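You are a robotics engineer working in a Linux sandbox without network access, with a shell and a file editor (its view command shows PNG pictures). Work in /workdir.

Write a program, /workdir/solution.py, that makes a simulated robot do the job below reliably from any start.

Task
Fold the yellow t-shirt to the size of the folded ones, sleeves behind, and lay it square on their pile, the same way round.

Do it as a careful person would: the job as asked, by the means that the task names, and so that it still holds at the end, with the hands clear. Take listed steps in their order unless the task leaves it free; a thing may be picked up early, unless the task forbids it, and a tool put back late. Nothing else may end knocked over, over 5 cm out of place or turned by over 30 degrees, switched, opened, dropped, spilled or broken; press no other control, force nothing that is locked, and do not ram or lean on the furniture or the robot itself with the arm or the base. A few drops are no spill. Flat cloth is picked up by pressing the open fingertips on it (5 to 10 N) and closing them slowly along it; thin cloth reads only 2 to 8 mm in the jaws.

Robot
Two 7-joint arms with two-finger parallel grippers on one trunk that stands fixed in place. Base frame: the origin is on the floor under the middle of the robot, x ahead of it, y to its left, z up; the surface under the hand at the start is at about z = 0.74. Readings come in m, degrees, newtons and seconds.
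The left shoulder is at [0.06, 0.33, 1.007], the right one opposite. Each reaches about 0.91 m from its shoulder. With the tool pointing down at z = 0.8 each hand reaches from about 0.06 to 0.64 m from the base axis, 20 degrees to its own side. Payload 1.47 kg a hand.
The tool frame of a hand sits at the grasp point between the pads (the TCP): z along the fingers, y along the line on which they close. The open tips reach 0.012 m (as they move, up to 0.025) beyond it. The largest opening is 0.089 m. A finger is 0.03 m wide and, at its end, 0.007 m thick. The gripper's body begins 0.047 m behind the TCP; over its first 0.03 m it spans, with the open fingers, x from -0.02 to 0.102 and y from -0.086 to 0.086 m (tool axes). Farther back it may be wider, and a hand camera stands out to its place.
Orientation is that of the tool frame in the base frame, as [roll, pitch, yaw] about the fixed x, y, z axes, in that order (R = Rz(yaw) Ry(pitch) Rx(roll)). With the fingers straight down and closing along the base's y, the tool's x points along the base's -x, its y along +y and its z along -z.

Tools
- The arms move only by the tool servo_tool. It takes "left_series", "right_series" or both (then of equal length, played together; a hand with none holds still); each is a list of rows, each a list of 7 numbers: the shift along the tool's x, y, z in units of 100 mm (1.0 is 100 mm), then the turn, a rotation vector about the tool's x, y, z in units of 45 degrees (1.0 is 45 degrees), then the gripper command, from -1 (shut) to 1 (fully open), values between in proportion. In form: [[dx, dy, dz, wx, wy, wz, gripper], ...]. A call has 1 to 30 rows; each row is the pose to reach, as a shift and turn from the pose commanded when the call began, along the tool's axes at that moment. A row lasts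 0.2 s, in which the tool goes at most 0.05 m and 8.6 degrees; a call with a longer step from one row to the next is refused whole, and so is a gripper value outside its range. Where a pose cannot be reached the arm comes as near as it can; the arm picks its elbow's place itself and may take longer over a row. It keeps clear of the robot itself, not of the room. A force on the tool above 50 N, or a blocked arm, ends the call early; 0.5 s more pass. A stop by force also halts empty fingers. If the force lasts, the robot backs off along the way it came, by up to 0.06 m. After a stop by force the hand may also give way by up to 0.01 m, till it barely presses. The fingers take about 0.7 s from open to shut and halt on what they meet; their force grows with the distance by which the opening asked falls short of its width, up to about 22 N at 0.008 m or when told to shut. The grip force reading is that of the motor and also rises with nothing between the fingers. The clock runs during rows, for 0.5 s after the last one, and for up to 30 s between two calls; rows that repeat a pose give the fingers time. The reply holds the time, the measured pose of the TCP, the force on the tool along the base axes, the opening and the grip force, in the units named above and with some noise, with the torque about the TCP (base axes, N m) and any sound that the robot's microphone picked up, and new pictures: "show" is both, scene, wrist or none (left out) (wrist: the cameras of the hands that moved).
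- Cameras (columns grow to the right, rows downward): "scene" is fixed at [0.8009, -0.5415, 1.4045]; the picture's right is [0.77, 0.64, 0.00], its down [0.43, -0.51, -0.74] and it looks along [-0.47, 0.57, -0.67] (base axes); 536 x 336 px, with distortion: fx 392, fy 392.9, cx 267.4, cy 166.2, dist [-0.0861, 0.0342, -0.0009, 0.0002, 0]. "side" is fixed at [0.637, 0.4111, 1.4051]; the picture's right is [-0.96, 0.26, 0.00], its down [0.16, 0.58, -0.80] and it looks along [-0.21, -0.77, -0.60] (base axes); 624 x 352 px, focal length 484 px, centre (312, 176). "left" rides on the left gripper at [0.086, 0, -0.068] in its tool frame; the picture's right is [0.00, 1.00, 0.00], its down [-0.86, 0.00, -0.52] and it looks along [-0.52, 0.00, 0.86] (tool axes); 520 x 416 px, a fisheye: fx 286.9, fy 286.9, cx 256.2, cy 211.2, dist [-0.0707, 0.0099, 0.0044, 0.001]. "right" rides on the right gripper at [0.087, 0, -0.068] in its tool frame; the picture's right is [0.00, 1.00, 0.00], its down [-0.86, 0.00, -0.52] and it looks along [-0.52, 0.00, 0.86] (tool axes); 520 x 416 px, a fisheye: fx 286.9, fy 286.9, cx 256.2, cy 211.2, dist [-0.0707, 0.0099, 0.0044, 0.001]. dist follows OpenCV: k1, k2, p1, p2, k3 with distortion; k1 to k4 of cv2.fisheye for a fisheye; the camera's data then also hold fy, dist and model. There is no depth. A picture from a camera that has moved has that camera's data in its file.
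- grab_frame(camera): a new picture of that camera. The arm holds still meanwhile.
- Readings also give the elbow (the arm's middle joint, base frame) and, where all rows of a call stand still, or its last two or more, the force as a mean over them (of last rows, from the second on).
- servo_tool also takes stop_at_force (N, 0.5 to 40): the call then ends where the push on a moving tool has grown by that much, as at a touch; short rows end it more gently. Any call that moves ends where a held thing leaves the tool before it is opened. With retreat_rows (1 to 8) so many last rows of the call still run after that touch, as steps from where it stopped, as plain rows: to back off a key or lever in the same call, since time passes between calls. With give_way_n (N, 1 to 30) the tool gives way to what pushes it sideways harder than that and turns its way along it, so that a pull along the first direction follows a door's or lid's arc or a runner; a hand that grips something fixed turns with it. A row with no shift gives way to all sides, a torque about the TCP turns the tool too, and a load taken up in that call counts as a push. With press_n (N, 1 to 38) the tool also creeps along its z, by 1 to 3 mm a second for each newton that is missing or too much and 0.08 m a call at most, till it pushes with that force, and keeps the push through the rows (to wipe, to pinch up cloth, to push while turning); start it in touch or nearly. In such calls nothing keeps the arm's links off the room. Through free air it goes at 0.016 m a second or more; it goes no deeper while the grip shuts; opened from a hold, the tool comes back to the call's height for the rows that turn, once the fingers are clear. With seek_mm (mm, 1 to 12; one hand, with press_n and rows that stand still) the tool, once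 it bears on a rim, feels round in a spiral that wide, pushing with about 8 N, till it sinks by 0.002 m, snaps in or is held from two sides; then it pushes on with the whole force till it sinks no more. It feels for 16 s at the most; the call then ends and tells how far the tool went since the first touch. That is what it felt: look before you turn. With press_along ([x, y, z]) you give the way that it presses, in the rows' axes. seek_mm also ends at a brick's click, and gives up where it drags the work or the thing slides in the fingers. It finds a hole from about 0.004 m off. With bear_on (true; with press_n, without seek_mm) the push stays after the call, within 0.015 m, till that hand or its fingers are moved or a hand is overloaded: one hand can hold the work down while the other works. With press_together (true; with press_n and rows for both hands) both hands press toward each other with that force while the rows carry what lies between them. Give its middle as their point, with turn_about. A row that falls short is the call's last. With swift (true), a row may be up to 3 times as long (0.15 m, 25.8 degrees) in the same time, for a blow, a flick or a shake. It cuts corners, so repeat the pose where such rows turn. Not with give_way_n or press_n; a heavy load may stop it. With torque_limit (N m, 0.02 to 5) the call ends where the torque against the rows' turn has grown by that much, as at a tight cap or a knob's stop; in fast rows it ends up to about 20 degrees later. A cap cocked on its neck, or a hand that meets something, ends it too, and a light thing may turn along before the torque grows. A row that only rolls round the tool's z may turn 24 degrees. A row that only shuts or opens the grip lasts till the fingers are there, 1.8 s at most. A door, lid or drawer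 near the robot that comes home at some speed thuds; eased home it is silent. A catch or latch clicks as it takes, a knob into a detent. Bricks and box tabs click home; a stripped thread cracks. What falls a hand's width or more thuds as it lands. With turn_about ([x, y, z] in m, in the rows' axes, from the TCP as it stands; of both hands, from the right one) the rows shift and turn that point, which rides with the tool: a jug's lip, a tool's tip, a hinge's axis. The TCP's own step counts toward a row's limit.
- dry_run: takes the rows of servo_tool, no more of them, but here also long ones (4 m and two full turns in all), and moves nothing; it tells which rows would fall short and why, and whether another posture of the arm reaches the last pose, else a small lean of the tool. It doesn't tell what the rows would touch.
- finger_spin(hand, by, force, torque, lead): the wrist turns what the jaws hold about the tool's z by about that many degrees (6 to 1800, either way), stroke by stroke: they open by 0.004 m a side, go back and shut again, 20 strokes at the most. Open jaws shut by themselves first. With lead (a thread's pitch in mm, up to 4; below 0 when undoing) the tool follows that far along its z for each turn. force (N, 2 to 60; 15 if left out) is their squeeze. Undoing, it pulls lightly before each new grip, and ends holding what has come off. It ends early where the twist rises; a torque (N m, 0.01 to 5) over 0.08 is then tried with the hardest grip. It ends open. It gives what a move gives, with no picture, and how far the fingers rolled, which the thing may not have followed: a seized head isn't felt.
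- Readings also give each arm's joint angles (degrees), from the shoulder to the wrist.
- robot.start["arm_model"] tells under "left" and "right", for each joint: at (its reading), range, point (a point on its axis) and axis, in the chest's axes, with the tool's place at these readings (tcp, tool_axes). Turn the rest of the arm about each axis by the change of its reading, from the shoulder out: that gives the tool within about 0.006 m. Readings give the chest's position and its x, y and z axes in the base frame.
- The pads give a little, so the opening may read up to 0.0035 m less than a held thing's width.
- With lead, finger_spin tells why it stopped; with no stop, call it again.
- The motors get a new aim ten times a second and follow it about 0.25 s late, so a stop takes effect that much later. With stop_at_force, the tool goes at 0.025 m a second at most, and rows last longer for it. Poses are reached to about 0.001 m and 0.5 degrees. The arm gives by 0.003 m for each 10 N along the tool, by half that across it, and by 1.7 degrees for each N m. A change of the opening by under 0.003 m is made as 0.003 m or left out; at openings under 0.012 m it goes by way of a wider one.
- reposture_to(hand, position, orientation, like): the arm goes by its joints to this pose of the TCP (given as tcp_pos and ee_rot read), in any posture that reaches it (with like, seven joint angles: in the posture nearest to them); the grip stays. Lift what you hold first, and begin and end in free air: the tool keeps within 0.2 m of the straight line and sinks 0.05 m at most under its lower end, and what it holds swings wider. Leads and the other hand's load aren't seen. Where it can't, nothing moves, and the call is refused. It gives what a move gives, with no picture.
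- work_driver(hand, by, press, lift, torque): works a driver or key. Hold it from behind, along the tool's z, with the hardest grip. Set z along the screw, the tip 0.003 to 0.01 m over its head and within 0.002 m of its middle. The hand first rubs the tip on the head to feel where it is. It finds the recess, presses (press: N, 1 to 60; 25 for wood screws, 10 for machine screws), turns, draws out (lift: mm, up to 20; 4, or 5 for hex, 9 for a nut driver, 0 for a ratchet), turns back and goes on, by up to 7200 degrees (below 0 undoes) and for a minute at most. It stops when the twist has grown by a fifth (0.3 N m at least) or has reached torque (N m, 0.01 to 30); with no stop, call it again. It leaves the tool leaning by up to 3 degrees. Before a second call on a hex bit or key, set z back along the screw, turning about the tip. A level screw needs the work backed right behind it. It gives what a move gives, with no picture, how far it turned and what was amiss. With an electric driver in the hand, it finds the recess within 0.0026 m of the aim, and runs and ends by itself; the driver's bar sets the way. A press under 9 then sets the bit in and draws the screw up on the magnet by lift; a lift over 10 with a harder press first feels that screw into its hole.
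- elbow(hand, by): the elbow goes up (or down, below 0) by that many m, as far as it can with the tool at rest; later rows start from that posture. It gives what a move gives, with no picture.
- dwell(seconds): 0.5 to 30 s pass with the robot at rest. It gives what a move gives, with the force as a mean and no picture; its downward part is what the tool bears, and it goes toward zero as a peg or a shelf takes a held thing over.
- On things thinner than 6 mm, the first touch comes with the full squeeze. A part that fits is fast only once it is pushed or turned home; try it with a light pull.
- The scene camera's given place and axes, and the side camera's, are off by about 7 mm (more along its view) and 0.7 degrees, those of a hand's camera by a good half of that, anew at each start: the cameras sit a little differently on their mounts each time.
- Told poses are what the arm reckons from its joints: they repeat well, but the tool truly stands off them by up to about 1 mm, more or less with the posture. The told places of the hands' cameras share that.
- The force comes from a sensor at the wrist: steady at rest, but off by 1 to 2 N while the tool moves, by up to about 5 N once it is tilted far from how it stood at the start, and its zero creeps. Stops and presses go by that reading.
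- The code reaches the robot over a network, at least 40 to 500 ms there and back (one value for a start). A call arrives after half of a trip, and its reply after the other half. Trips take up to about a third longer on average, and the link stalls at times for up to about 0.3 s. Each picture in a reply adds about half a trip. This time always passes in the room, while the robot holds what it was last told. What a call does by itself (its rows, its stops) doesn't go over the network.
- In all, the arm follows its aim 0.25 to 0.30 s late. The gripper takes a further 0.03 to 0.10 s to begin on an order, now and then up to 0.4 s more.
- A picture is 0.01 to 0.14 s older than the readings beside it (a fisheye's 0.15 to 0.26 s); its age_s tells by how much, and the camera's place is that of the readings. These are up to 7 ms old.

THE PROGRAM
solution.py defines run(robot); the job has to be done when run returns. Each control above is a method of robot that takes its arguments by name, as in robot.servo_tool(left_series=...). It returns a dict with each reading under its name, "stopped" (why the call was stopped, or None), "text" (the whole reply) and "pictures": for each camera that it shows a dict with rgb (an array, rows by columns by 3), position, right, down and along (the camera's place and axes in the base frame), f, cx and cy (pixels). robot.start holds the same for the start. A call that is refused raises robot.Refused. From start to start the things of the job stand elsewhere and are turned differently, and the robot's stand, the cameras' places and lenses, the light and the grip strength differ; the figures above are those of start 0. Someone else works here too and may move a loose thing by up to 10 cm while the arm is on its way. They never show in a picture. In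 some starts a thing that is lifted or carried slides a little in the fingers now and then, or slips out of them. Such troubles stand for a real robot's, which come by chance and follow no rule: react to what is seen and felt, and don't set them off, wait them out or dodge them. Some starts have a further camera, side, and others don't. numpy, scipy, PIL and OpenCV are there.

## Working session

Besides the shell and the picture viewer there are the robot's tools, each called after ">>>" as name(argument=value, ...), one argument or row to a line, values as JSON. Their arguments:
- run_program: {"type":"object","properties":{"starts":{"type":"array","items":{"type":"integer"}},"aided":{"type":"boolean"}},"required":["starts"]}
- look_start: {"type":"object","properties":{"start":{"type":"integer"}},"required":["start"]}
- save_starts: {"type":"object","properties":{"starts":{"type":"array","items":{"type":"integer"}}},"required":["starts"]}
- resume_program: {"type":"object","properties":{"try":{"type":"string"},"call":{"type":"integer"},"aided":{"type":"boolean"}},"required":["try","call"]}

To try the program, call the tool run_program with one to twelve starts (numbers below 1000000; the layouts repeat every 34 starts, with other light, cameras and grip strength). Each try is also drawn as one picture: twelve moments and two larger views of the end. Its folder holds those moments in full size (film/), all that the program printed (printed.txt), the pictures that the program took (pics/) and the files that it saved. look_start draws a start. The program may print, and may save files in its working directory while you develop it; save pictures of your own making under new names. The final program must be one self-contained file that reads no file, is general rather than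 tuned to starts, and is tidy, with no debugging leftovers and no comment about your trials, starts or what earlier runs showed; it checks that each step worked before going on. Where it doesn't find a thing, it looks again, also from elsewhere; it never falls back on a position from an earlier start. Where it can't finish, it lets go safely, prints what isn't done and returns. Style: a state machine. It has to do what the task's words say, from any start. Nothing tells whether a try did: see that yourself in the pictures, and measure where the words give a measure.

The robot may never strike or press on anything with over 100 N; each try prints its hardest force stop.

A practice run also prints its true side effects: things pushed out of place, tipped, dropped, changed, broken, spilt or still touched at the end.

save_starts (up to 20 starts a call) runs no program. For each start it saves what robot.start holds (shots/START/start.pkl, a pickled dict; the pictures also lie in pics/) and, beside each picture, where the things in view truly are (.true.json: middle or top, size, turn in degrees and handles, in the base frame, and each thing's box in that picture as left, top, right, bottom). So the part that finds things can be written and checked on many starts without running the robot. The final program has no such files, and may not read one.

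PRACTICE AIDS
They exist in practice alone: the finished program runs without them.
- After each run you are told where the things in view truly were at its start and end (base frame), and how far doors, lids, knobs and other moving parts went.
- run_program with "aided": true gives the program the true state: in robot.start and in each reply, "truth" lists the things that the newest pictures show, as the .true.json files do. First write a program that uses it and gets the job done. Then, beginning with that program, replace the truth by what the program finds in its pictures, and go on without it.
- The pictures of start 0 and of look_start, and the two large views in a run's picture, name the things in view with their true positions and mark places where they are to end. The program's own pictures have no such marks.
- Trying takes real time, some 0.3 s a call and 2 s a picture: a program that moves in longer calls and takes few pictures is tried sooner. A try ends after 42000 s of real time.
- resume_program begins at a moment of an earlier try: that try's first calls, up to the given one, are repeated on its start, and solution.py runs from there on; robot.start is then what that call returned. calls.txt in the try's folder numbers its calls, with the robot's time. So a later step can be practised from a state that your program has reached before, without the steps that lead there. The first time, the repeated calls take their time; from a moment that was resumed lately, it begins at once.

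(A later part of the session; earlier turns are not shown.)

```bash
cd /workdir; ls; cat core.py
```

```text
__pycache__
core.py
dev.py
exp.py
lib.py
pics
runs
shots
solution.py
start0
tools
v
vision.py
import itertools

import numpy as np
import cv2
from scipy.optimize import minimize
from scipy.spatial.transform import Rotation

HANDS = ("left", "right")
SHOULDER = {"left": np.array([0.06, 0.33, 1.007]), "right": np.array([0.06, -0.33, 1.007])}
WRIST_BACK, WRIST_SIDE, ARM_LENGTH = 0.247, 0.076, 0.649
OPEN = 0.089
DOWN = np.diag([-1.0, 1.0, -1.0])
CAMERA_AT = np.array([0.086, 0.0, -0.068])
CAMERA_TILT = 31.2


def unit(v):
    v = np.asarray(v, float)
    return v / (np.linalg.norm(v) + 1e-12)


def heading(v):
    return float(np.degrees(np.arctan2(v[1], v[0])))


def direction(deg):
    return np.array([np.cos(np.radians(deg)), np.sin(np.radians(deg))])


def normal(v):
    return np.array([-v[1], v[0]])


def wrap(deg):
    return (deg + 180.0) % 360.0 - 180.0


def at(xy, z):
    return np.array([xy[0], xy[1], z], float)


def tip_length(width):
    """How far the fingertips reach beyond the TCP at this opening."""
    return np.sqrt(0.055 ** 2 - (width / 2 - 0.009) ** 2) - 0.030


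class Pose:
    """A hand's place, its yaw (the heading of the side without the camera), the lean of
    its fingers from the vertical (a level vector, in degrees) and its opening."""

    def __init__(self, p, yaw, lean=(0.0, 0.0), width=OPEN):
        self.p, self.yaw = np.array(p, float), float(yaw)
        self.lean, self.width = np.array(lean, float), float(width)

    @property
    def R(self):
        tilt = Rotation.from_rotvec([self.lean[1], -self.lean[0], 0.0], degrees=True)
        return (tilt * Rotation.from_euler("z", self.yaw, degrees=True)).as_matrix() @ DOWN

    def but(self, **changes):
        return Pose(**{"p": self.p, "yaw": self.yaw, "lean": self.lean, "width": self.width, **changes})

    def moved(self, shift):
        return self.but(p=self.p + shift)

    def towards(self, other, f):
        return Pose(self.p + f * (other.p - self.p), self.yaw + f * (other.yaw - self.yaw),
                    self.lean + f * (other.lean - self.lean), other.width)

    @staticmethod
    def read(reply, hand, near_yaw, width):
        R = Rotation.from_euler("xyz", reply[hand + "_ee_rot"], degrees=True).as_matrix()
        lean = unit(R[:2, 2]) * np.degrees(np.arccos(np.clip(-R[2, 2], -1, 1)))
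        upright = Pose((0, 0, 0), 0, lean).R @ DOWN
        yaw = heading(-(upright.T @ R)[:2, 0])
        return Pose(reply[hand + "_tcp_pos"], near_yaw + wrap(yaw - near_yaw), lean, width)


def azimuth(hand, p):
    return heading(np.asarray(p)[:2] - SHOULDER[hand][:2])


def middle_yaw(hand, p):
    """The yaw at which the last joint is in the middle of its range."""
    return azimuth(hand, p) + (180.0 if hand == "left" else -180.0)


def own_yaw(hand, p, yaw):
    middle = middle_yaw(hand, p)
    return middle + wrap(yaw - middle)


def stretch(hand, p, lean):
    """The distance from the shoulder to the wrist."""
    angle = np.radians(np.hypot(*lean))
    axis = at(unit(lean) * np.sin(angle), -np.cos(angle))
    v = p - WRIST_BACK * axis - SHOULDER[hand]
    along = v @ axis
    return float(np.hypot(along, np.linalg.norm(v - along * axis) - WRIST_SIDE))


def lean_to_reach(hand, p, way=None, most=75, spare=0.025):
    """The least lean (along `way`, else away from the shoulder) that brings p into reach."""
    out = direction(azimuth(hand, p))
    way = out if way is None else way * np.sign(way @ out)
    for angle in range(0, most + 1, 3):
        if stretch(hand, p, way * angle) < ARM_LENGTH - spare:
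            return way * angle
    return None


def reaching(hand, p, yaw, width):
    lean = lean_to_reach(hand, p)
    return Pose(p, yaw, direction(azimuth(hand, p)) * 75 if lean is None else lean, width)


def camera_pose(hand, eye, yaw, tilt):
    """The pose that puts the hand's camera at `eye`, looking `tilt` degrees towards `yaw`."""
    pose = Pose(eye, own_yaw(hand, eye, yaw), direction(yaw) * (tilt - CAMERA_TILT))
    return pose.moved(-pose.R @ CAMERA_AT)


def fingers_at(tip, yaw, lean, width, finger=0):
    """The pose with the lowest point of the fingertips at the height of `tip`, and over it
    the middle between them, or the pad of the finger on the tool's +y or -y side."""
    pose = Pose((0, 0, 0), yaw, lean, width)
    R, reach = pose.R, tip_length(width)
    p = tip - R @ np.array([0.0, finger * width / 2, reach])
    p[2] = tip[2] - R[2, 2] * reach + 0.013 * abs(R[2, 0]) + (width / 2 + 0.006) * abs(R[2, 1])
    return pose.but(p=p)


class Arms:
    """Moves the hands through poses given in the base frame."""

    def __init__(self, robot):
        self.robot, self.reply = robot, dict(robot.start)
        self.pose = {}
        for hand in HANDS:
            width = self.reply[hand + "_grip_width"]
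            width = 0.0 if width < 0.02 else width
            self.pose[hand] = Pose.read(self.reply, hand, 0.0, width)

    def force(self, hand):
        return np.array(self.reply[hand + "_contact_force"])

    def width(self, hand):
        return self.reply[hand + "_grip_width"]

    def rows(self, hand, poses):
        p0, R0 = self.pose[hand].p, self.pose[hand].R
        return [[*map(float, R0.T @ (q.p - p0) * 10),
                 *map(float, Rotation.from_matrix(R0.T @ q.R).as_rotvec(degrees=True) / 45),
                 float(np.clip(2 * q.width / OPEN - 1, -1, 1))] for q in poses]

    def fill(self, ways, step, turn):
        """Cuts the hands' ways, played together, into rows of at most that step and turn."""
        count = max(len(way) for way in ways.values())
        ways = {h: [self.pose[h]] + way + way[-1:] * (count - len(way)) for h, way in ways.items()}
        steps = np.broadcast_to(step, count)
        paths = {h: [] for h in ways}
        for i in range(count):
            n = 1
            for way in ways.values():
                a, b = way[i], way[i + 1]
                angle = np.hypot(b.yaw - a.yaw, np.linalg.norm(b.lean - a.lean))
                n = max(n, int(np.ceil(max(np.linalg.norm(b.p - a.p) / steps[i], angle / turn))))
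            for h, way in ways.items():
                paths[h] += [way[i].towards(way[i + 1], (k + 1) / n) for k in range(n)]
        return paths

    def blocked(self, ways):
        """Why the hands could not follow these ways; None if they can."""
        paths = self.fill(ways, 0.4, 100.0)
        text = self.robot.dry_run(**{h + "_series": self.rows(h, path[:30]) for h, path in paths.items()})["text"]
        return text if "fall short" in text else None

    def move(self, ways, step=0.045, turn=8.0, hold=0, **options):
        """Plays the ways; true if the hands arrived."""
        ways = {h: list(way) if isinstance(way, (list, tuple)) else [way] for h, way in ways.items()}
        paths = {h: path + path[-1:] * hold for h, path in self.fill(ways, step, turn).items()}
        while True:
            part = {h: path[:self.call_length(paths)] for h, path in paths.items()}
            reply = self.robot.servo_tool(**{h + "_series": self.rows(h, path) for h, path in part.items()}, **options)
            self.reply.update(reply)
            arrived = all([self.note(h, path) for h, path in part.items()]) and not reply["stopped"]
            paths = {h: path[len(part[h]):] for h, path in paths.items()}
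            if not arrived or not any(paths.values()):
                return arrived

    def call_length(self, paths):
        """So many rows go into one call: 30 at most, and less than half a turn."""
        for k in range(1, 30):
            if any(k >= len(path) or abs(path[k].yaw - self.pose[h].yaw) > 160 for h, path in paths.items()):
                return k
        return 30

    def note(self, hand, path):
        """Keeps track of the commanded pose; under load it is not the measured one."""
        aim = path[-1]
        here = np.array(self.reply[hand + "_tcp_pos"])
        nearest = min(path[::-1], key=lambda q: np.linalg.norm(q.p - here))
        read = Pose.read(self.reply, hand, nearest.yaw, aim.width)
        arrived = np.linalg.norm(read.p - aim.p) < 0.012 and abs(read.yaw - aim.yaw) < 6
        pressing = arrived and not self.reply["stopped"] and self.force(hand)[2] > 2.5
        self.pose[hand] = aim if pressing else read
        return arrived

    def reposture(self, hand, pose):
        """Goes to the pose by the joints, ending with the elbow up and the wrist untwisted."""
        turn = 1.0 if hand == "right" else -1.0
        like = [turn * azimuth(hand, pose.p), -20.0, 0.0, 115.0, 0.0, 85.0, 0.0]
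        rpy = Rotation.from_matrix(pose.R).as_euler("xyz", degrees=True)
        self.reply.update(self.robot.reposture_to(hand=hand, position=pose.p.tolist(), orientation=rpy.tolist(), like=like))
        self.pose[hand] = Pose.read(self.reply, hand, pose.yaw, self.pose[hand].width)

    def picture(self, camera):
        return self.robot.grab_frame(camera=camera)["pictures"][camera]
```

```bash
cd /workdir; cat vision.py
```

```text
from core import *

# ---------------------------------------------------------------- seeing

TABLE = 0.74
GRIPPER_IN_PICTURE = np.array([[0, 416], [0, 325], [70, 300], [108, 232], [160, 232], [182, 300], [170, 348], [342, 348],
                               [330, 300], [352, 232], [404, 232], [442, 300], [520, 325], [520, 416]], np.int32)
HALF_SHIRT = np.array([[0.0, 0.144], [0.229, 0.152], [0.224, 0.193], [0.313, 0.233], [0.400, 0.052], [0.412, 0.045],
                       [0.400, 0.0]])
SHIRT = np.vstack([HALF_SHIRT, HALF_SHIRT[-2::-1] * [1, -1]])
SHIRT_LENGTH, HEM_WIDTH = 0.412, 0.288


def project(picture, points):
    """The columns and rows at which a hand's fisheye camera sees these points."""
    x, y, z = ((points - picture["position"]) @ picture[axis] for axis in ("right", "down", "along"))
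    r = np.hypot(x, y) + 1e-9
    angle = np.arctan2(r, z)
    bent = angle * (1 + sum(k * angle ** (2 * i + 2) for i, k in enumerate(picture["dist"]))) / r
    return np.float32(picture["cx"] + picture["f"] * bent * x), np.float32(picture["cy"] + picture["fy"] * bent * y)


def mount_error(picture):
    """How far a hand's camera sits off its told place (right, down), from where it sees the open fingertips."""
    sin, cos = np.sin(np.radians(CAMERA_TILT)), np.cos(np.radians(CAMERA_TILT))
    axes = np.array([[0.0, 1.0, 0.0], [-cos, 0.0, -sin], [-sin, 0.0, cos]])
    camera = {**picture, "position": CAMERA_AT, "right": axes[0], "down": axes[1], "along": axes[2]}
    edges = [((-15, 45.5, -10), (-15, 45.5, 12), (0, -1, 0)), ((-15, 45.5, 12), (15, 45.5, 12), (0, -1, 0)),
             ((15, 47, 12), (15, 51, 12), (1, 0, 0.6)), ((15, 53, 12), (15, 53, -2), (0, 1, 0))]
    rim, out = (np.vstack([part, part * [1, -1, 1]]) / 1000 for part in (
        np.vstack([np.linspace(a, b, 8) for a, b, _ in edges]), np.repeat([e[2] for e in edges], 8, axis=0)))
    shifts = np.mgrid[-0.008:0.008:41j, -0.008:0.008:41j].reshape(2, -1).T
    rim = rim - (shifts @ axes[:2])[:, None]
    light = np.log(picture["rgb"].mean(axis=2, dtype=np.float32) + 30)
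    outside, inside = (cv2.remap(light, *project(camera, rim + s * 0.7 * out), cv2.INTER_LINEAR) for s in (1, -1))
    contrast = (outside - inside).mean(axis=1)
    return shifts[np.argmax(contrast)] if contrast.max() > 0.2 else np.zeros(2)


def along_outline(points, gap):
    """Points at even gaps along a closed outline."""
    ring = np.vstack([points, points[:1]])
    run = np.r_[0, np.cumsum(np.linalg.norm(np.diff(ring, axis=0), axis=1))]
    marks = np.arange(0, run[-1], gap)
    return np.stack([np.interp(marks, run, ring[:, k]) for k in (0, 1)], axis=1)


def disc(cells):
    return cv2.getStructuringElement(cv2.MORPH_ELLIPSE, (cells, cells))


class Frame:
    """An origin on the table with an axis `u` and, to its left, an axis `v`."""

    def __init__(self, origin, angle):
        self.origin, self.angle = np.array(origin, float), float(angle)
        self.u = direction(angle)
        self.v = normal(self.u)

    def place(self, uv):
        return self.origin + np.asarray(uv) @ np.array([self.u, self.v])

    def local(self, xy):
        return (np.asarray(xy) - self.origin) @ np.array([self.u, self.v]).T


class View:
    """A picture laid flat on a level plane as a grid of cells, with colours taken against the table's."""

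    def __init__(self, picture, z, centre, half=0.4, cell=0.002):
        self.low, self.cell = np.asarray(centre) - half, cell
        steps = np.arange(0, 2 * half, cell)
        self.xy = self.low + np.stack(np.meshgrid(steps, steps, indexing="ij"), axis=-1)
        pixels = project(picture, np.dstack([self.xy, np.full(self.xy.shape[:2], z)]))
        usable = cv2.circle(np.zeros(picture["rgb"].shape[:2], np.uint8), (int(picture["cx"]), int(picture["cy"])), 268, 1, -1)
        cv2.fillPoly(usable, [GRIPPER_IN_PICTURE], 0)
        self.seen = cv2.erode(cv2.remap(usable, *pixels, cv2.INTER_NEAREST), disc(5)) > 0
        self.rgb = cv2.remap(np.float32(picture["rgb"]), *pixels, cv2.INTER_LINEAR)
        r, g, b = np.moveaxis(cv2.GaussianBlur(self.rgb, (0, 0), 0.002 / cell) + 4, 2, 0)
        wood = self.seen & (r > 1.05 * g) & (g > b)
        for _ in range(2):
            self.red = np.log(r / g) - np.median(np.log(r / g)[wood])
            self.blue = b / g / np.median((b / g)[wood])
            wood &= self.blue > 0.85
        self.light = g / np.median(g[wood])
        self.print_colour = self.seen & (self.red > 0.28)

    def read(self, layer, xy):
        """The layer's values at these places."""
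        cells = np.float32((np.asarray(xy) - self.low) / self.cell)
        flat = cells.reshape(-1, 1, 2)[:, :, ::-1].copy()
        values = cv2.remap(np.float32(layer), flat, None, cv2.INTER_LINEAR, borderMode=cv2.BORDER_REPLICATE)
        return values.reshape(cells.shape[:-1])

    def patch(self, colour, least):
        """The biggest patch of that colour together with the print on it; None if it is under `least` square metres."""
        mask = cv2.morphologyEx(np.uint8(colour | self.print_colour), cv2.MORPH_CLOSE, disc(3))
        count, labels = cv2.connectedComponents(cv2.morphologyEx(mask, cv2.MORPH_OPEN, disc(3)))
        areas = np.bincount(labels[colour], minlength=count + 1)[1:] * self.cell ** 2
        return Patch(self, labels == 1 + np.argmax(areas)) if areas.max() > least else None

    def shirt(self):
        sure = self.seen & (self.blue < 0.78) & (np.abs(self.red) < 0.28) & (self.light > 0.3)
        if sure.sum() * self.cell ** 2 < 0.006:
            return None
        level = 0.55 + 0.45 * np.median(self.blue[sure])
        return self.patch(self.seen & (self.blue < level) & (self.red > -0.2) & (self.light > 0.15), 0.006)

    def pile_top(self):
        return self.patch(self.seen & (self.red < -0.3) & (self.blue < 1.5) & (self.light > 0.25), 0.015)

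    def bare(self):
        """The cells that show the bare table."""
        return self.seen & (np.abs(self.red) < 0.13) & (np.abs(self.blue - 1) < 0.2) & (self.light > 0.4)


class Patch:
    """A piece of cloth as seen in a view."""

    def __init__(self, view, mask):
        ring = max(cv2.findContours(np.uint8(mask), cv2.RETR_EXTERNAL, cv2.CHAIN_APPROX_NONE)[0], key=cv2.contourArea)
        self.view, self.mask = view, cv2.drawContours(np.zeros(mask.shape, np.uint8), [ring], 0, 1, -1) > 0
        self.cells = view.xy[self.mask]
        self.centre, self.area = self.cells.mean(axis=0), len(self.cells) * view.cell ** 2
        self.outline = along_outline(view.low + ring[:, 0, ::-1] * view.cell, 0.002)
        inner, outer = (cv2.distanceTransform(np.uint8(m), cv2.DIST_L2, 5) for m in (self.mask, ~self.mask))
        self.depth_map = (inner - outer) * view.cell
        self.print_cells = view.xy[self.mask & view.print_colour]
        self.shows_print = len(self.print_cells) * view.cell ** 2 > 2e-4
        self.cut_off = (cv2.dilate(np.uint8(self.mask), disc(5)) > view.seen).sum() * view.cell > 0.06

    def depth(self, xy):
        """How far these places lie inside the outline."""
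        return self.view.read(self.depth_map, xy)

    def near(self, xy, radius):
        return self.cells[np.linalg.norm(self.cells - xy, axis=1) < radius]

    def corners(self):
        """The outline's jutting corners, each as its tip, the way into the cloth and its angle."""
        kernel = np.float32(disc(2 * round(0.035 / self.view.cell) + 1))
        angles = 360 * self.view.read(cv2.filter2D(np.float32(self.mask), -1, kernel / kernel.sum()), self.outline)
        corners = []
        for angle, tip in sorted(zip(angles, self.outline), key=lambda c: c[0]):
            if angle < 145 and all(np.linalg.norm(tip - c[0]) > 0.05 for c in corners):
                corners.append((tip, unit(self.near(tip, 0.05).mean(axis=0) - tip), angle))
        return corners

    def box(self, frame):
        """The lowest and the highest (u, v) of the cloth in that frame."""
        points = frame.local(self.outline)
        return points.min(axis=0), points.max(axis=0)


def fit_flat_shirt(cloth):
    """The frame (hem's middle, towards the collar) in which the flat shirt's outline best fits the cloth,
    and how much of the outline it then matches."""
    rim = along_outline(SHIRT, 0.008)
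    middle = np.array([0.215, 0.0])

    def frame(p):
        return Frame(p[:2] - direction(p[2]) * middle[0], p[2])

    def misfit(p, soft):
        gaps = cloth.depth(frame(p).place(rim))
        return np.mean(gaps ** 2 / (gaps ** 2 + soft ** 2))

    starts = sorted((np.r_[cloth.centre, a] for a in range(-180, 180, 10)), key=lambda p: misfit(p, 0.03))
    fits = []
    for p in starts[:4]:
        for soft in (0.025, 0.008):
            simplex = np.vstack([p, p + np.diag([0.01, 0.01, 4.0])])
            p = minimize(misfit, p, args=(soft,), method="Nelder-Mead",
                         options={"initial_simplex": simplex, "xatol": 0.05, "fatol": 1e-4}).x
        fits.append((misfit(p, 0.012), frame(p)))
    error, best = min(fits, key=lambda fit: fit[0])
    return best, 1 - error


def find_hem(cloth):
    """The frame of the nearly straight edge, as wide as a hem, that is most clearly stitched; None if there is none."""
    view, best = cloth.view, (0.04, None)
    light = np.log(view.rgb[..., :2].sum(axis=2) + 8)
    inward = np.arange(-0.03, 0.045, 0.001)
    for (a, _, _), (b, _, _) in itertools.permutations(cloth.corners(), 2):
        width = np.linalg.norm(b - a)
        frame = Frame((a + b) / 2, heading(b - a) - 90)
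        if not 0.23 < width < 0.33 or frame.local(cloth.centre)[0] < 0.05:
            continue
        places = frame.place(np.stack(np.meshgrid(inward, np.linspace(-0.4, 0.4, 90) * width), axis=-1))
        depth, shade = cloth.depth(places), view.read(light, places)
        if np.mean((depth[:, 0] < 0) & (depth[:, 45] > 0)) < 0.95:
            continue
        groove = (shade[:, :-8] + shade[:, 8:]) / 2 - shade[:, 4:-4]
        groove = np.minimum(groove, 0.15) * (np.abs(depth[:, 4:-4] - 0.017) < 0.010)
        stitch = np.median(groove.reshape(10, 9, -1).mean(axis=1).max(axis=1))
        best = max(best, (stitch, frame), key=lambda found: found[0])
    return best[1]


def fit_folded(patch):
    """The frame (middle, towards the collar) and the length and width of a folded shirt that shows its print."""
    towards = heading(patch.centre - patch.print_cells.mean(axis=0))
    frame = Frame(patch.centre, towards)
    for _ in range(3):
        points, (low, high) = frame.local(patch.outline), patch.box(frame)
        sides = points[np.abs(points[:, 0] - (low[0] + high[0]) / 2) < 0.3 * (high[0] - low[0])]
        slope = np.mean([np.polyfit(*sides[s * sides[:, 1] > 0].T, 1)[0] for s in (1, -1)])
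        frame = Frame(patch.centre, frame.angle + np.degrees(np.arctan(slope)))
    low, high = patch.box(frame)
    return Frame(frame.place((low + high) / 2), frame.angle), high - low
```

```bash
cd /workdir; cat dev.py; cat exp.py; cat solution.py
```

```text
"development helpers: logging wrapper and truth access"
import time,os,json,builtins,numpy as np
def print(*a,**k):
    with open("log.txt","a") as o: builtins.print(*a,file=o)
class Logged:
    def __init__(s,robot):
        s.r=robot;s.start=robot.start;s.Refused=robot.Refused;s.t0=time.time();s.n=0;s.truth={};s.eat(robot.start)
    def eat(s,r):
        for t in r.get('truth') or []: s.truth[t['name']]=t
    @property
    def shirt(s): return s.truth['yellow t-shirt']
    def __getattr__(s,name):
        def call(**k):
            s.n+=1;r=getattr(s.r,name)(**k);s.eat(r)
            if name=='dry_run':
                if 'every row' not in r['text']: print(f'#{s.n} dry:',r['text'][:330],flush=True)
            elif name=='grab_frame': print(f'#{s.n} pic',k['camera'],flush=True)
            else:
                extra=[l for l in r['text'].split('\n') if not l.startswith(('clock','left_','right_','chest','left joints','right joints','truth'))]
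                f=lambda v,d=3:'('+','.join(f'{x:.{d}f}' for x in v)+')'
                print(f"#{s.n} [{r['clock']:.1f}|{time.time()-s.t0:.0f}]",*[f"{h[0]}{f(r[h+'_tcp_pos'])} w{r[h+'_grip_width']*1000:.1f} F{f(r[h+'_contact_force'],1)}" for h in('left','right') if h+'_series' in k or name!='servo_tool'],*[e[:200] for e in extra],flush=True)
            if r.get('truth') and r.get('pictures'):
                for t in r['truth']:
                    if t['name'].startswith('yellow'):
                        with open('truth.jsonl','a') as o:o.write(json.dumps({'call':s.n,'clock':r.get('clock'),'cams':list(r['pictures']),**t})+'\n')
            return r
        return call
def start_number():
    return int(os.environ.get('MOCK_START') or os.getcwd().split('start')[-1].split('_')[0])
import sys;sys.path.insert(0,'/workdir')
from core import *
from dev import *
import itertools
TABLE=0.74
def grip_pose(h,xy,yaw,w,z=TABLE,depth=0.0,lean=None):
    if lean is None: lean=lean_to_reach(h,at(xy,z+0.1),direction(yaw),42,0.015)
    if lean is None: return None
    q=Pose(at(xy,z-depth),yaw,lean,w)
    return q.moved(-q.R[:,2]*tip_length(w)+[0,0,0.013*np.sin(np.radians(np.hypot(*lean)))])
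def pinch(A,spots,w=0.05,mode='pos',z=TABLE,show=None):
    kw={'show':show} if show else {}
    g={h:grip_pose(h,xy,yaw,w,z,-0.0005) for h,(xy,yaw) in spots.items()}
    if not A.move({h:[q.moved([0,0,0.10])] for h,q in g.items()},0.12,20,swift=True): print('APPROACH FAILED')
    A.move({h:[q.moved([0,0,0.10]),q.moved([0,0,0.012]),q] for h,q in g.items()},[0.045,0.045,0.007],**kw)
    if mode=='press':
        A.move({h:[A.pose[h].but(width=v) for v in (0,)] for h in g},press_n=6)
    else:
        A.move({h:grip_pose(h,xy,yaw,0,z,-0.001,g[h].lean) for h,(xy,yaw) in spots.items()})
def park(h): 
    p=np.array([0.33,0.36 if h=='left' else -0.40,1.12]);return p
def look(A,c,hand='right',dist=0.5):
    o='left' if hand=='right' else 'right'
    eye=at([min(c[0]+0.0,0.62),c[1]],TABLE+dist)
    q=camera_pose(hand,eye,180,12)
    A.move({hand:q,o:Pose(park(o),middle_yaw(o,park(o)))},0.12,20,swift=True)
    return A.picture(hand)
def spread(A,R,spots,end,way,relax=0.01,speed=0.04,mode='pos',travel=0.43,H=0.44,w=0.05):
    "spots: two (xy,inward heading); end: where the held line's middle ends; way: lay direction heading"
    u=direction(way);opts=[]
    for order in (0,1):
        sp=dict(zip(HANDS,spots[::-1] if order else spots))
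        n=normal(u);n=n*np.sign(n@(sp['left'][0]-sp['right'][0]))
        side={'left':n,'right':-n}
        for flips in itertools.product((0,180),repeat=2):
            y0={};y1={};cost=0
            for h,f in zip(HANDS,flips):
                xy,inw=sp[h];y0[h]=own_yaw(h,xy,inw+f);y1[h]=y0[h]+wrap(heading(-side[h])-inw)
                g=grip_pose(h,xy,y0[h],0.05)
                if g is None: cost+=1e3;continue
                L=np.hypot(*g.lean);cost+=L/20
                if L>20 and g.lean@direction(y0[h])>0: cost+=1e3
                for p,y in ((xy,y0[h]),(end+side[h]*0.2,y1[h]),(end-u*travel+side[h]*0.2,y1[h])): cost+=max(0,abs(y-middle_yaw(h,p))-140)/8
            cost+=5*max(0,-n[1])+3*max(0,sp['right'][0][1]-sp['left'][0][1])
            opts.append((cost,sp,side,y0,y1))
    opts.sort(key=lambda o:o[0])
    d0=np.linalg.norm(spots[0][0]-spots[1][0]);top=end-u*travel
    hold=lambda h,c,d,z:reaching(h,at(c+side[h]*d/2,z),y1[h],0)
    for cost,sp,side,y0,y1 in opts[:5]:
        if cost>500: continue
        g={h:grip_pose(h,sp[h][0],y0[h],0.05) for h in HANDS}
        if not A.blocked({h:[g[h].moved([0,0,.1]),g[h],reaching(h,g[h].p+[0,0,.1],y0[h],0),hold(h,top,d0,TABLE+H),hold(h,top,0.45,TABLE+H),hold(h,(top+end)/2,0.45,TABLE+H/2),hold(h,end,0.45,TABLE+0.04)] for h in HANDS}):break
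    else:
        print('NO PLAN');return False
    print('plan',round(cost,1),{h:(sp[h][0].round(3).tolist(),round(y0[h]),round(y1[h])) for h in HANDS})
    pinch(A,{h:(sp[h][0],y0[h]) for h in HANDS},w,mode=mode)
    d=max(0.2,d0-0.02)
    A.move({h:[reaching(h,A.pose[h].p+[0,0,.1],y0[h],0),hold(h,top,d,TABLE+H)] for h in HANDS})
    A.move({h:A.pose[h].but(p=hold(h,top,0.54,TABLE+H).p,lean=hold(h,top,0.54,TABLE+H).lean) for h in HANDS},0.02,stop_at_force=2.0,show='both')
    d=np.linalg.norm(A.pose['left'].p-A.pose['right'].p);print('taut',round(d,3));d-=relax
    A.move({h:[hold(h,top+(end-u*0.02-top)*f,d,TABLE+H+(0.045-H)*f) for f in (0,0.33,0.66,1)]+[hold(h,end,d,TABLE+0.04)] for h in HANDS},speed,show='scene')
    A.move({h:[A.pose[h].but(width=0.04),A.pose[h].but(width=0.04).moved(at(side[h]*0.02,0.02)),reaching(h,A.pose[h].p+at(side[h]*0.02,0.12),y1[h],0.04)] for h in HANDS})
    return True

def home(A):
    for h in HANDS:
        try: A.reposture(h,Pose(park(h),middle_yaw(h,park(h))))
        except A.robot.Refused as e: print('REFUSED',e)
        print(h,A.reply.get(h+'_joint angles'))
def edge_pinch(A,spots,w=0.03,tilt=0,keep=True,z=TABLE,depth=0.0,slide=0.0):
    "spots {hand:(edge xy, inward unit, yaw, extra lean)}; inner finger lands w-0.008 inside the edge"
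    way={};shut={}
    for h,(xy,inw,yaw,extra) in spots.items():
        base=lean_to_reach(h,at(xy,z+0.06),direction(yaw),42,0.015)
        lean=(np.zeros(2) if base is None else base)+inw*tilt+extra
        f=np.sign(Pose((0,0,0),yaw).R[:2,1]@inw)
        if tilt>20:
            tip=at(xy-inw*0.008,z-depth);q=fingers_at(tip,yaw,lean,w,-f);tip=tip+at(inw*slide,0)
            shut[h]=[fingers_at(tip,yaw,lean,w,-f)]+[fingers_at(tip,yaw,lean,v,-f) for v in (w*.75,w*.5,w*.25,0)]
        else:
            tip=at(xy+inw*(w-0.008),z-depth);q=fingers_at(tip,yaw,lean,w,f)
            shut[h]=[fingers_at(tip,yaw,lean,v,f) for v in (w*.66,w*.33,0)] if keep else [fingers_at(tip-at(inw*w/2,0),yaw,lean,0)]
        way[h]=q
    others={o:Pose(park(o),middle_yaw(o,park(o))) for o in HANDS if o not in spots and np.linalg.norm(A.pose[o].p-park(o))>0.05}
    if not A.move({**{h:q.moved([0,0,0.10]) for h,q in way.items()},**others},0.12,20,swift=True):print('APPROACH FAILED')
    A.move({h:[q.moved([0,0,0.012]),q] for h,q in way.items()},[0.045,0.007],show='wrist')
    A.move(shut,0.012,show='wrist')
def fit(h,q,most=0.634):
    "leans q outward about its fingertips until it is in reach"
    t=q.p+q.R[:,2]*tip_length(q.width);out=direction(azimuth(h,q.p))
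    for a in range(0,110,2):
        r=q.but(lean=q.lean+out*a);r=r.moved(t-r.p-r.R[:,2]*tip_length(q.width))
        if stretch(h,r.p,r.lean)<most: return r
    return q
def tip_of(q): return q.p+q.R[:,2]*tip_length(q.width)
def arc(A,goals,height=0.75,end_lean=30,zend=0.016,n=6,speed=0.03):
    "goals {hand: xy}: carry the pinch over in an arc, let go"
    ways={};rel={}
    for h,g in goals.items():
        q=A.pose[h];t=tip_of(q);m=unit(g-t[:2]);r=np.linalg.norm(g-t[:2])/2;W=[]
        for k in range(1,n+1):
            a=np.pi*k/n;f=(1-np.cos(a))/2
            W.append(fit(h,fingers_at(at(t[:2]+m*2*r*f,TABLE+zend*k/n+height*r*abs(np.sin(a))**0.8*(k<n)),q.yaw,q.lean-m*end_lean*f,0)))
        ways[h]=W;e=W[-1].but(width=0.025).moved([0,0,0.004])
        rel[h]=[e]+[fit(h,e.moved(d),0.642) for d in (at(m*0.015,0.006),at(m*0.03,0.04),at(m*0.03,0.10))]
    A.move(ways,speed,show='wrist');A.move(rel)
import sys;sys.path.insert(0,'/workdir')
from exp import *
#start: edge, yc, hem-lay (w,relax,speed), side (order, w, keep, end lean), last fold, carry (w,tilt,slide)
V={1:(.22,-.15,(.05,.01,.04),('sh',.03,1,30),'hem',(.05,5,0)),
   3:(.22,-.07,(.035,.01,.04),('hs',.03,1,30),'hem',(.05,45,.035)),
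   8:(.22,-.22,(.035,.02,.03),('sh',.03,0,30),'top',(.05,5,0)),
  11:(.22,0.,(.035,.00,.045),('sh',.025,1,0),'hem',(.035,5,0)),
  14:(.22,-.07,(.035,.01,.025),('hs',.03,0,0),'hem','two'),
  17:(.22,-.01,(.05,.01,.04),('sh',.04,1,45),'top',(.05,45,.035)),
  20:(.22,-.12,(.035,.01,.04),('sh',.03,1,15),'hem',(.075,8,0)),
  22:(.22,-.12,(.035,.03,.04),('hs',.04,1,30),'top',(.035,5,0)),
  31:(.22,-.22,(.035,.01,.04),('sh',.03,1,30),'hem',(.06,35,.04)),
  23:(.27,-.08,(.03,.01,.04),('hs',.025,0,30),'top','two'),
  13:(.32,-.07,(.035,.01,.04),('sh',.03,0,15),'hem',(.04,50,.03)),
  15:(.22,-.1,(.035,.01,.04),('hs',.03,1,30),'top',(.05,25,.02))}
def run(robot):
    n=start_number();edge,yc,hem,side,last,carry=V[n];print(V[n])
    R=Logged(robot);A=Arms(R);home(A)
    sh=R.shirt;c=np.array(sh['centre'][:2]);a=heading(np.array(sh['neck'][:2])-c)-85
    def T(q):
        d=np.array(q)-[0.471,-0.211];return c+direction(a)*d[0]+normal(direction(a))*d[1]
    A.move({'left':camera_pose('left',np.array([.5,.28,1.29]),180,8),'right':camera_pose('right',np.array([.5,-.28,1.29]),180,8)},0.12,20,swift=True,hold=2,show='wrist')
    mid=np.array([edge+0.25,yc]);end=np.array([edge+0.05,yc])
    if not spread(A,R,[(T([0.549,-0.299]),135+a),(T([0.449,-0.101]),-75+a)],end+[.03,0],180,0.01):return
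    look(A,mid)
    def corners():
        sh=R.shirt;print(sh['own_corners'],sh['neck'],sh['lies_open']);return np.array(sh['own_corners'])[:,:2]
    o=corners();cc=np.array(R.shirt['centre'][:2]);e=unit(o[1]-o[0]);up=normal(e)*np.sign(normal(e)@(cc-o[0]))
    spots=[(q+unit(s*e+up)*0.012,heading(s*e+up)) for q,s in((o[0],1),(o[1],-1))]
    if not spread(A,R,spots,end,180,hem[1],hem[2],w=hem[0],travel=0.45):return
    look(A,mid);look(A,mid,'left',0.38)
    o=corners()
    if R.shirt['lies_open']<0.75 and not os.environ.get('MOCK_START'): return
    if os.environ.get('MOCK_START'): R.shirt.update(own_corners=[[end[0],yc+.15,0],[end[0],yc-.15,0],[end[0]+.27,yc-.23,0],[end[0]+.27,yc+.23,0]],neck=[end[0]+.39,yc,0]);keep=dict(R.shirt);R.eat=lambda r:None;o=corners()
    O=(o[0]+o[1])/2;nk=np.array(R.shirt['neck'][:2]);u=unit(nk-O);v=normal(u);L=np.linalg.norm(nk-O)+0.02;print('frame',O,u,L)
    for s,h in((1,'left'),(-1,'right')):
        for kind in side[0]:
            o=corners();pts=o[:2] if kind=='h' else o[2:];q=pts[np.argmax((pts-O)@v*s)]
            q=q+v*s*0.003+u*0.012 if kind=='h' else q+v*s*0.004-u*0.025
            edge_pinch(A,{h:(q,-v*s,own_yaw(h,q,heading(-u)),np.zeros(2))},side[1],0,side[2])
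            lat=(q-O)@v*s;grip=side[1]*0.3
            arc(A,{h:q-v*s*(2*(lat-0.093)-grip+0.004)},end_lean=side[3])
            look(A,mid,h,0.4)
    if last=='hem':
        E=O;m=u;dist=2*(L-0.225);F=O+u*(L-0.225);fin=u
        sp={h:(E+v*s*0.078,m,own_yaw(h,E,heading(-v*s)),-v*s*10) for s,h in((1,'left'),(-1,'right'))}
    else:
        E=O+u*(L-0.014);m=-u;dist=2*(0.225-0.014);F=O+u*(L-0.225);fin=-u
        sp={h:(E+v*s*0.078,m,own_yaw(h,E,heading(-v*s)),-v*s*10) for s,h in((1,'left'),(-1,'right'))}
    edge_pinch(A,sp,0.04,4,True,depth=-0.001)
    arc(A,{h:sp[h][0]+m*(dist-0.008) for h in HANDS},zend=0.025,n=8,speed=0.04)
    look(A,F+fin*0.11,'left',0.35);corners()
    pile=R.truth['folded teal t-shirt'];pu=direction(pile['yaw']+90);pc=np.array(pile['centre'][:2]);top=0.802
    F=F-fin*0.004;flip=last=='hem'
    if carry=='two':
        sp={h:(F+v*s*0.078,fin,own_yaw(h,F,heading(-v*s)),-v*s*10) for s,h in((1,'left'),(-1,'right'))}
        edge_pinch(A,sp,0.045,5,True,depth=-0.001)
        G=F if not flip else F
        # lay it over on the table again, toward the side away from the robot
        q={h:A.pose[h] for h in HANDS}
        A.move({h:[q[h].moved(at(fin*.05,.12)),q[h].moved(at(fin*.1,.29))] for h in HANDS},show='both')
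        a0=F+fin*0.0 if flip else F+fin*0.23;d=u
        A.move({h:[q[h].but(p=at(q[h].p[:2]-F+a0,q[h].p[2]+.25)),fit(h,q[h].but(p=at(q[h].p[:2]-F+a0+d*.225,q[h].p[2]+.025),lean=q[h].lean*[0,1]-d*25),0.61)] for h in HANDS},0.03,show='scene')
        A.move({h:[A.pose[h].but(width=.03),A.pose[h].but(width=.03).moved(at(d*.03,.02)),A.pose[h].but(width=.03).moved(at(d*.04,.1))] for h in HANDS})
        look(A,a0+d*.11,'left',0.35);corners();return
    h='left';yaw=own_yaw(h,F,90+heading(u));edge_pinch(A,{h:(F,fin,yaw,np.zeros(2))},carry[0],carry[1],True,depth=-0.001,slide=carry[2])
    q=A.pose[h];t=tip_of(q)
    inner=wrap(heading(fin)-yaw)
    y1=own_yaw(h,pc,heading(-pu if flip else pu)-inner)
    A.move({h:[reaching(h,at(t[:2]+fin*.04,TABLE+.13),yaw,0),reaching(h,at(t[:2]+fin*.1,TABLE+.36),yaw,0)],'right':camera_pose('right',at(t[:2]+[0.05,-0.28],0.98),90,70)},0.035,hold=2,show='both')
    E=pc-pu*0.1145;B=E+pu*0.205
    A.move({h:reaching(h,at(B,top+.27),y1,0),'right':camera_pose('right',at([min(pc[0],.5),min(pc[1]-.3,0)],1.02),80,60)},0.035,hold=2,show='both')
    W=[reaching(h,at(B,top+.245),y1,0)]+[fingers_at(at(B+(E+pu*.012-B)*f,top+.215-.20*f),y1,pu*(20+20*f),0) for f in(.33,.66)]
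    A.move({h:W},0.025,show='both');A.picture('right')
    e=fingers_at(at(E+pu*.012,top+.008),y1,pu*40,0);A.move({h:e},0.025);A.picture('right')
    e=e.but(width=.04).moved([0,0,.008]);A.move({h:[e,e.moved(at(-pu*.03,.004)),e.moved(at(-pu*.06,.04)),e.moved(at(-pu*.06,.12))]});A.picture('right')
    A.move({h:camera_pose(h,at(pc,top+.3),180,5),'right':Pose(park('right'),middle_yaw('right',park('right')))},0.12,20,swift=True,hold=2,show='both');corners()
```

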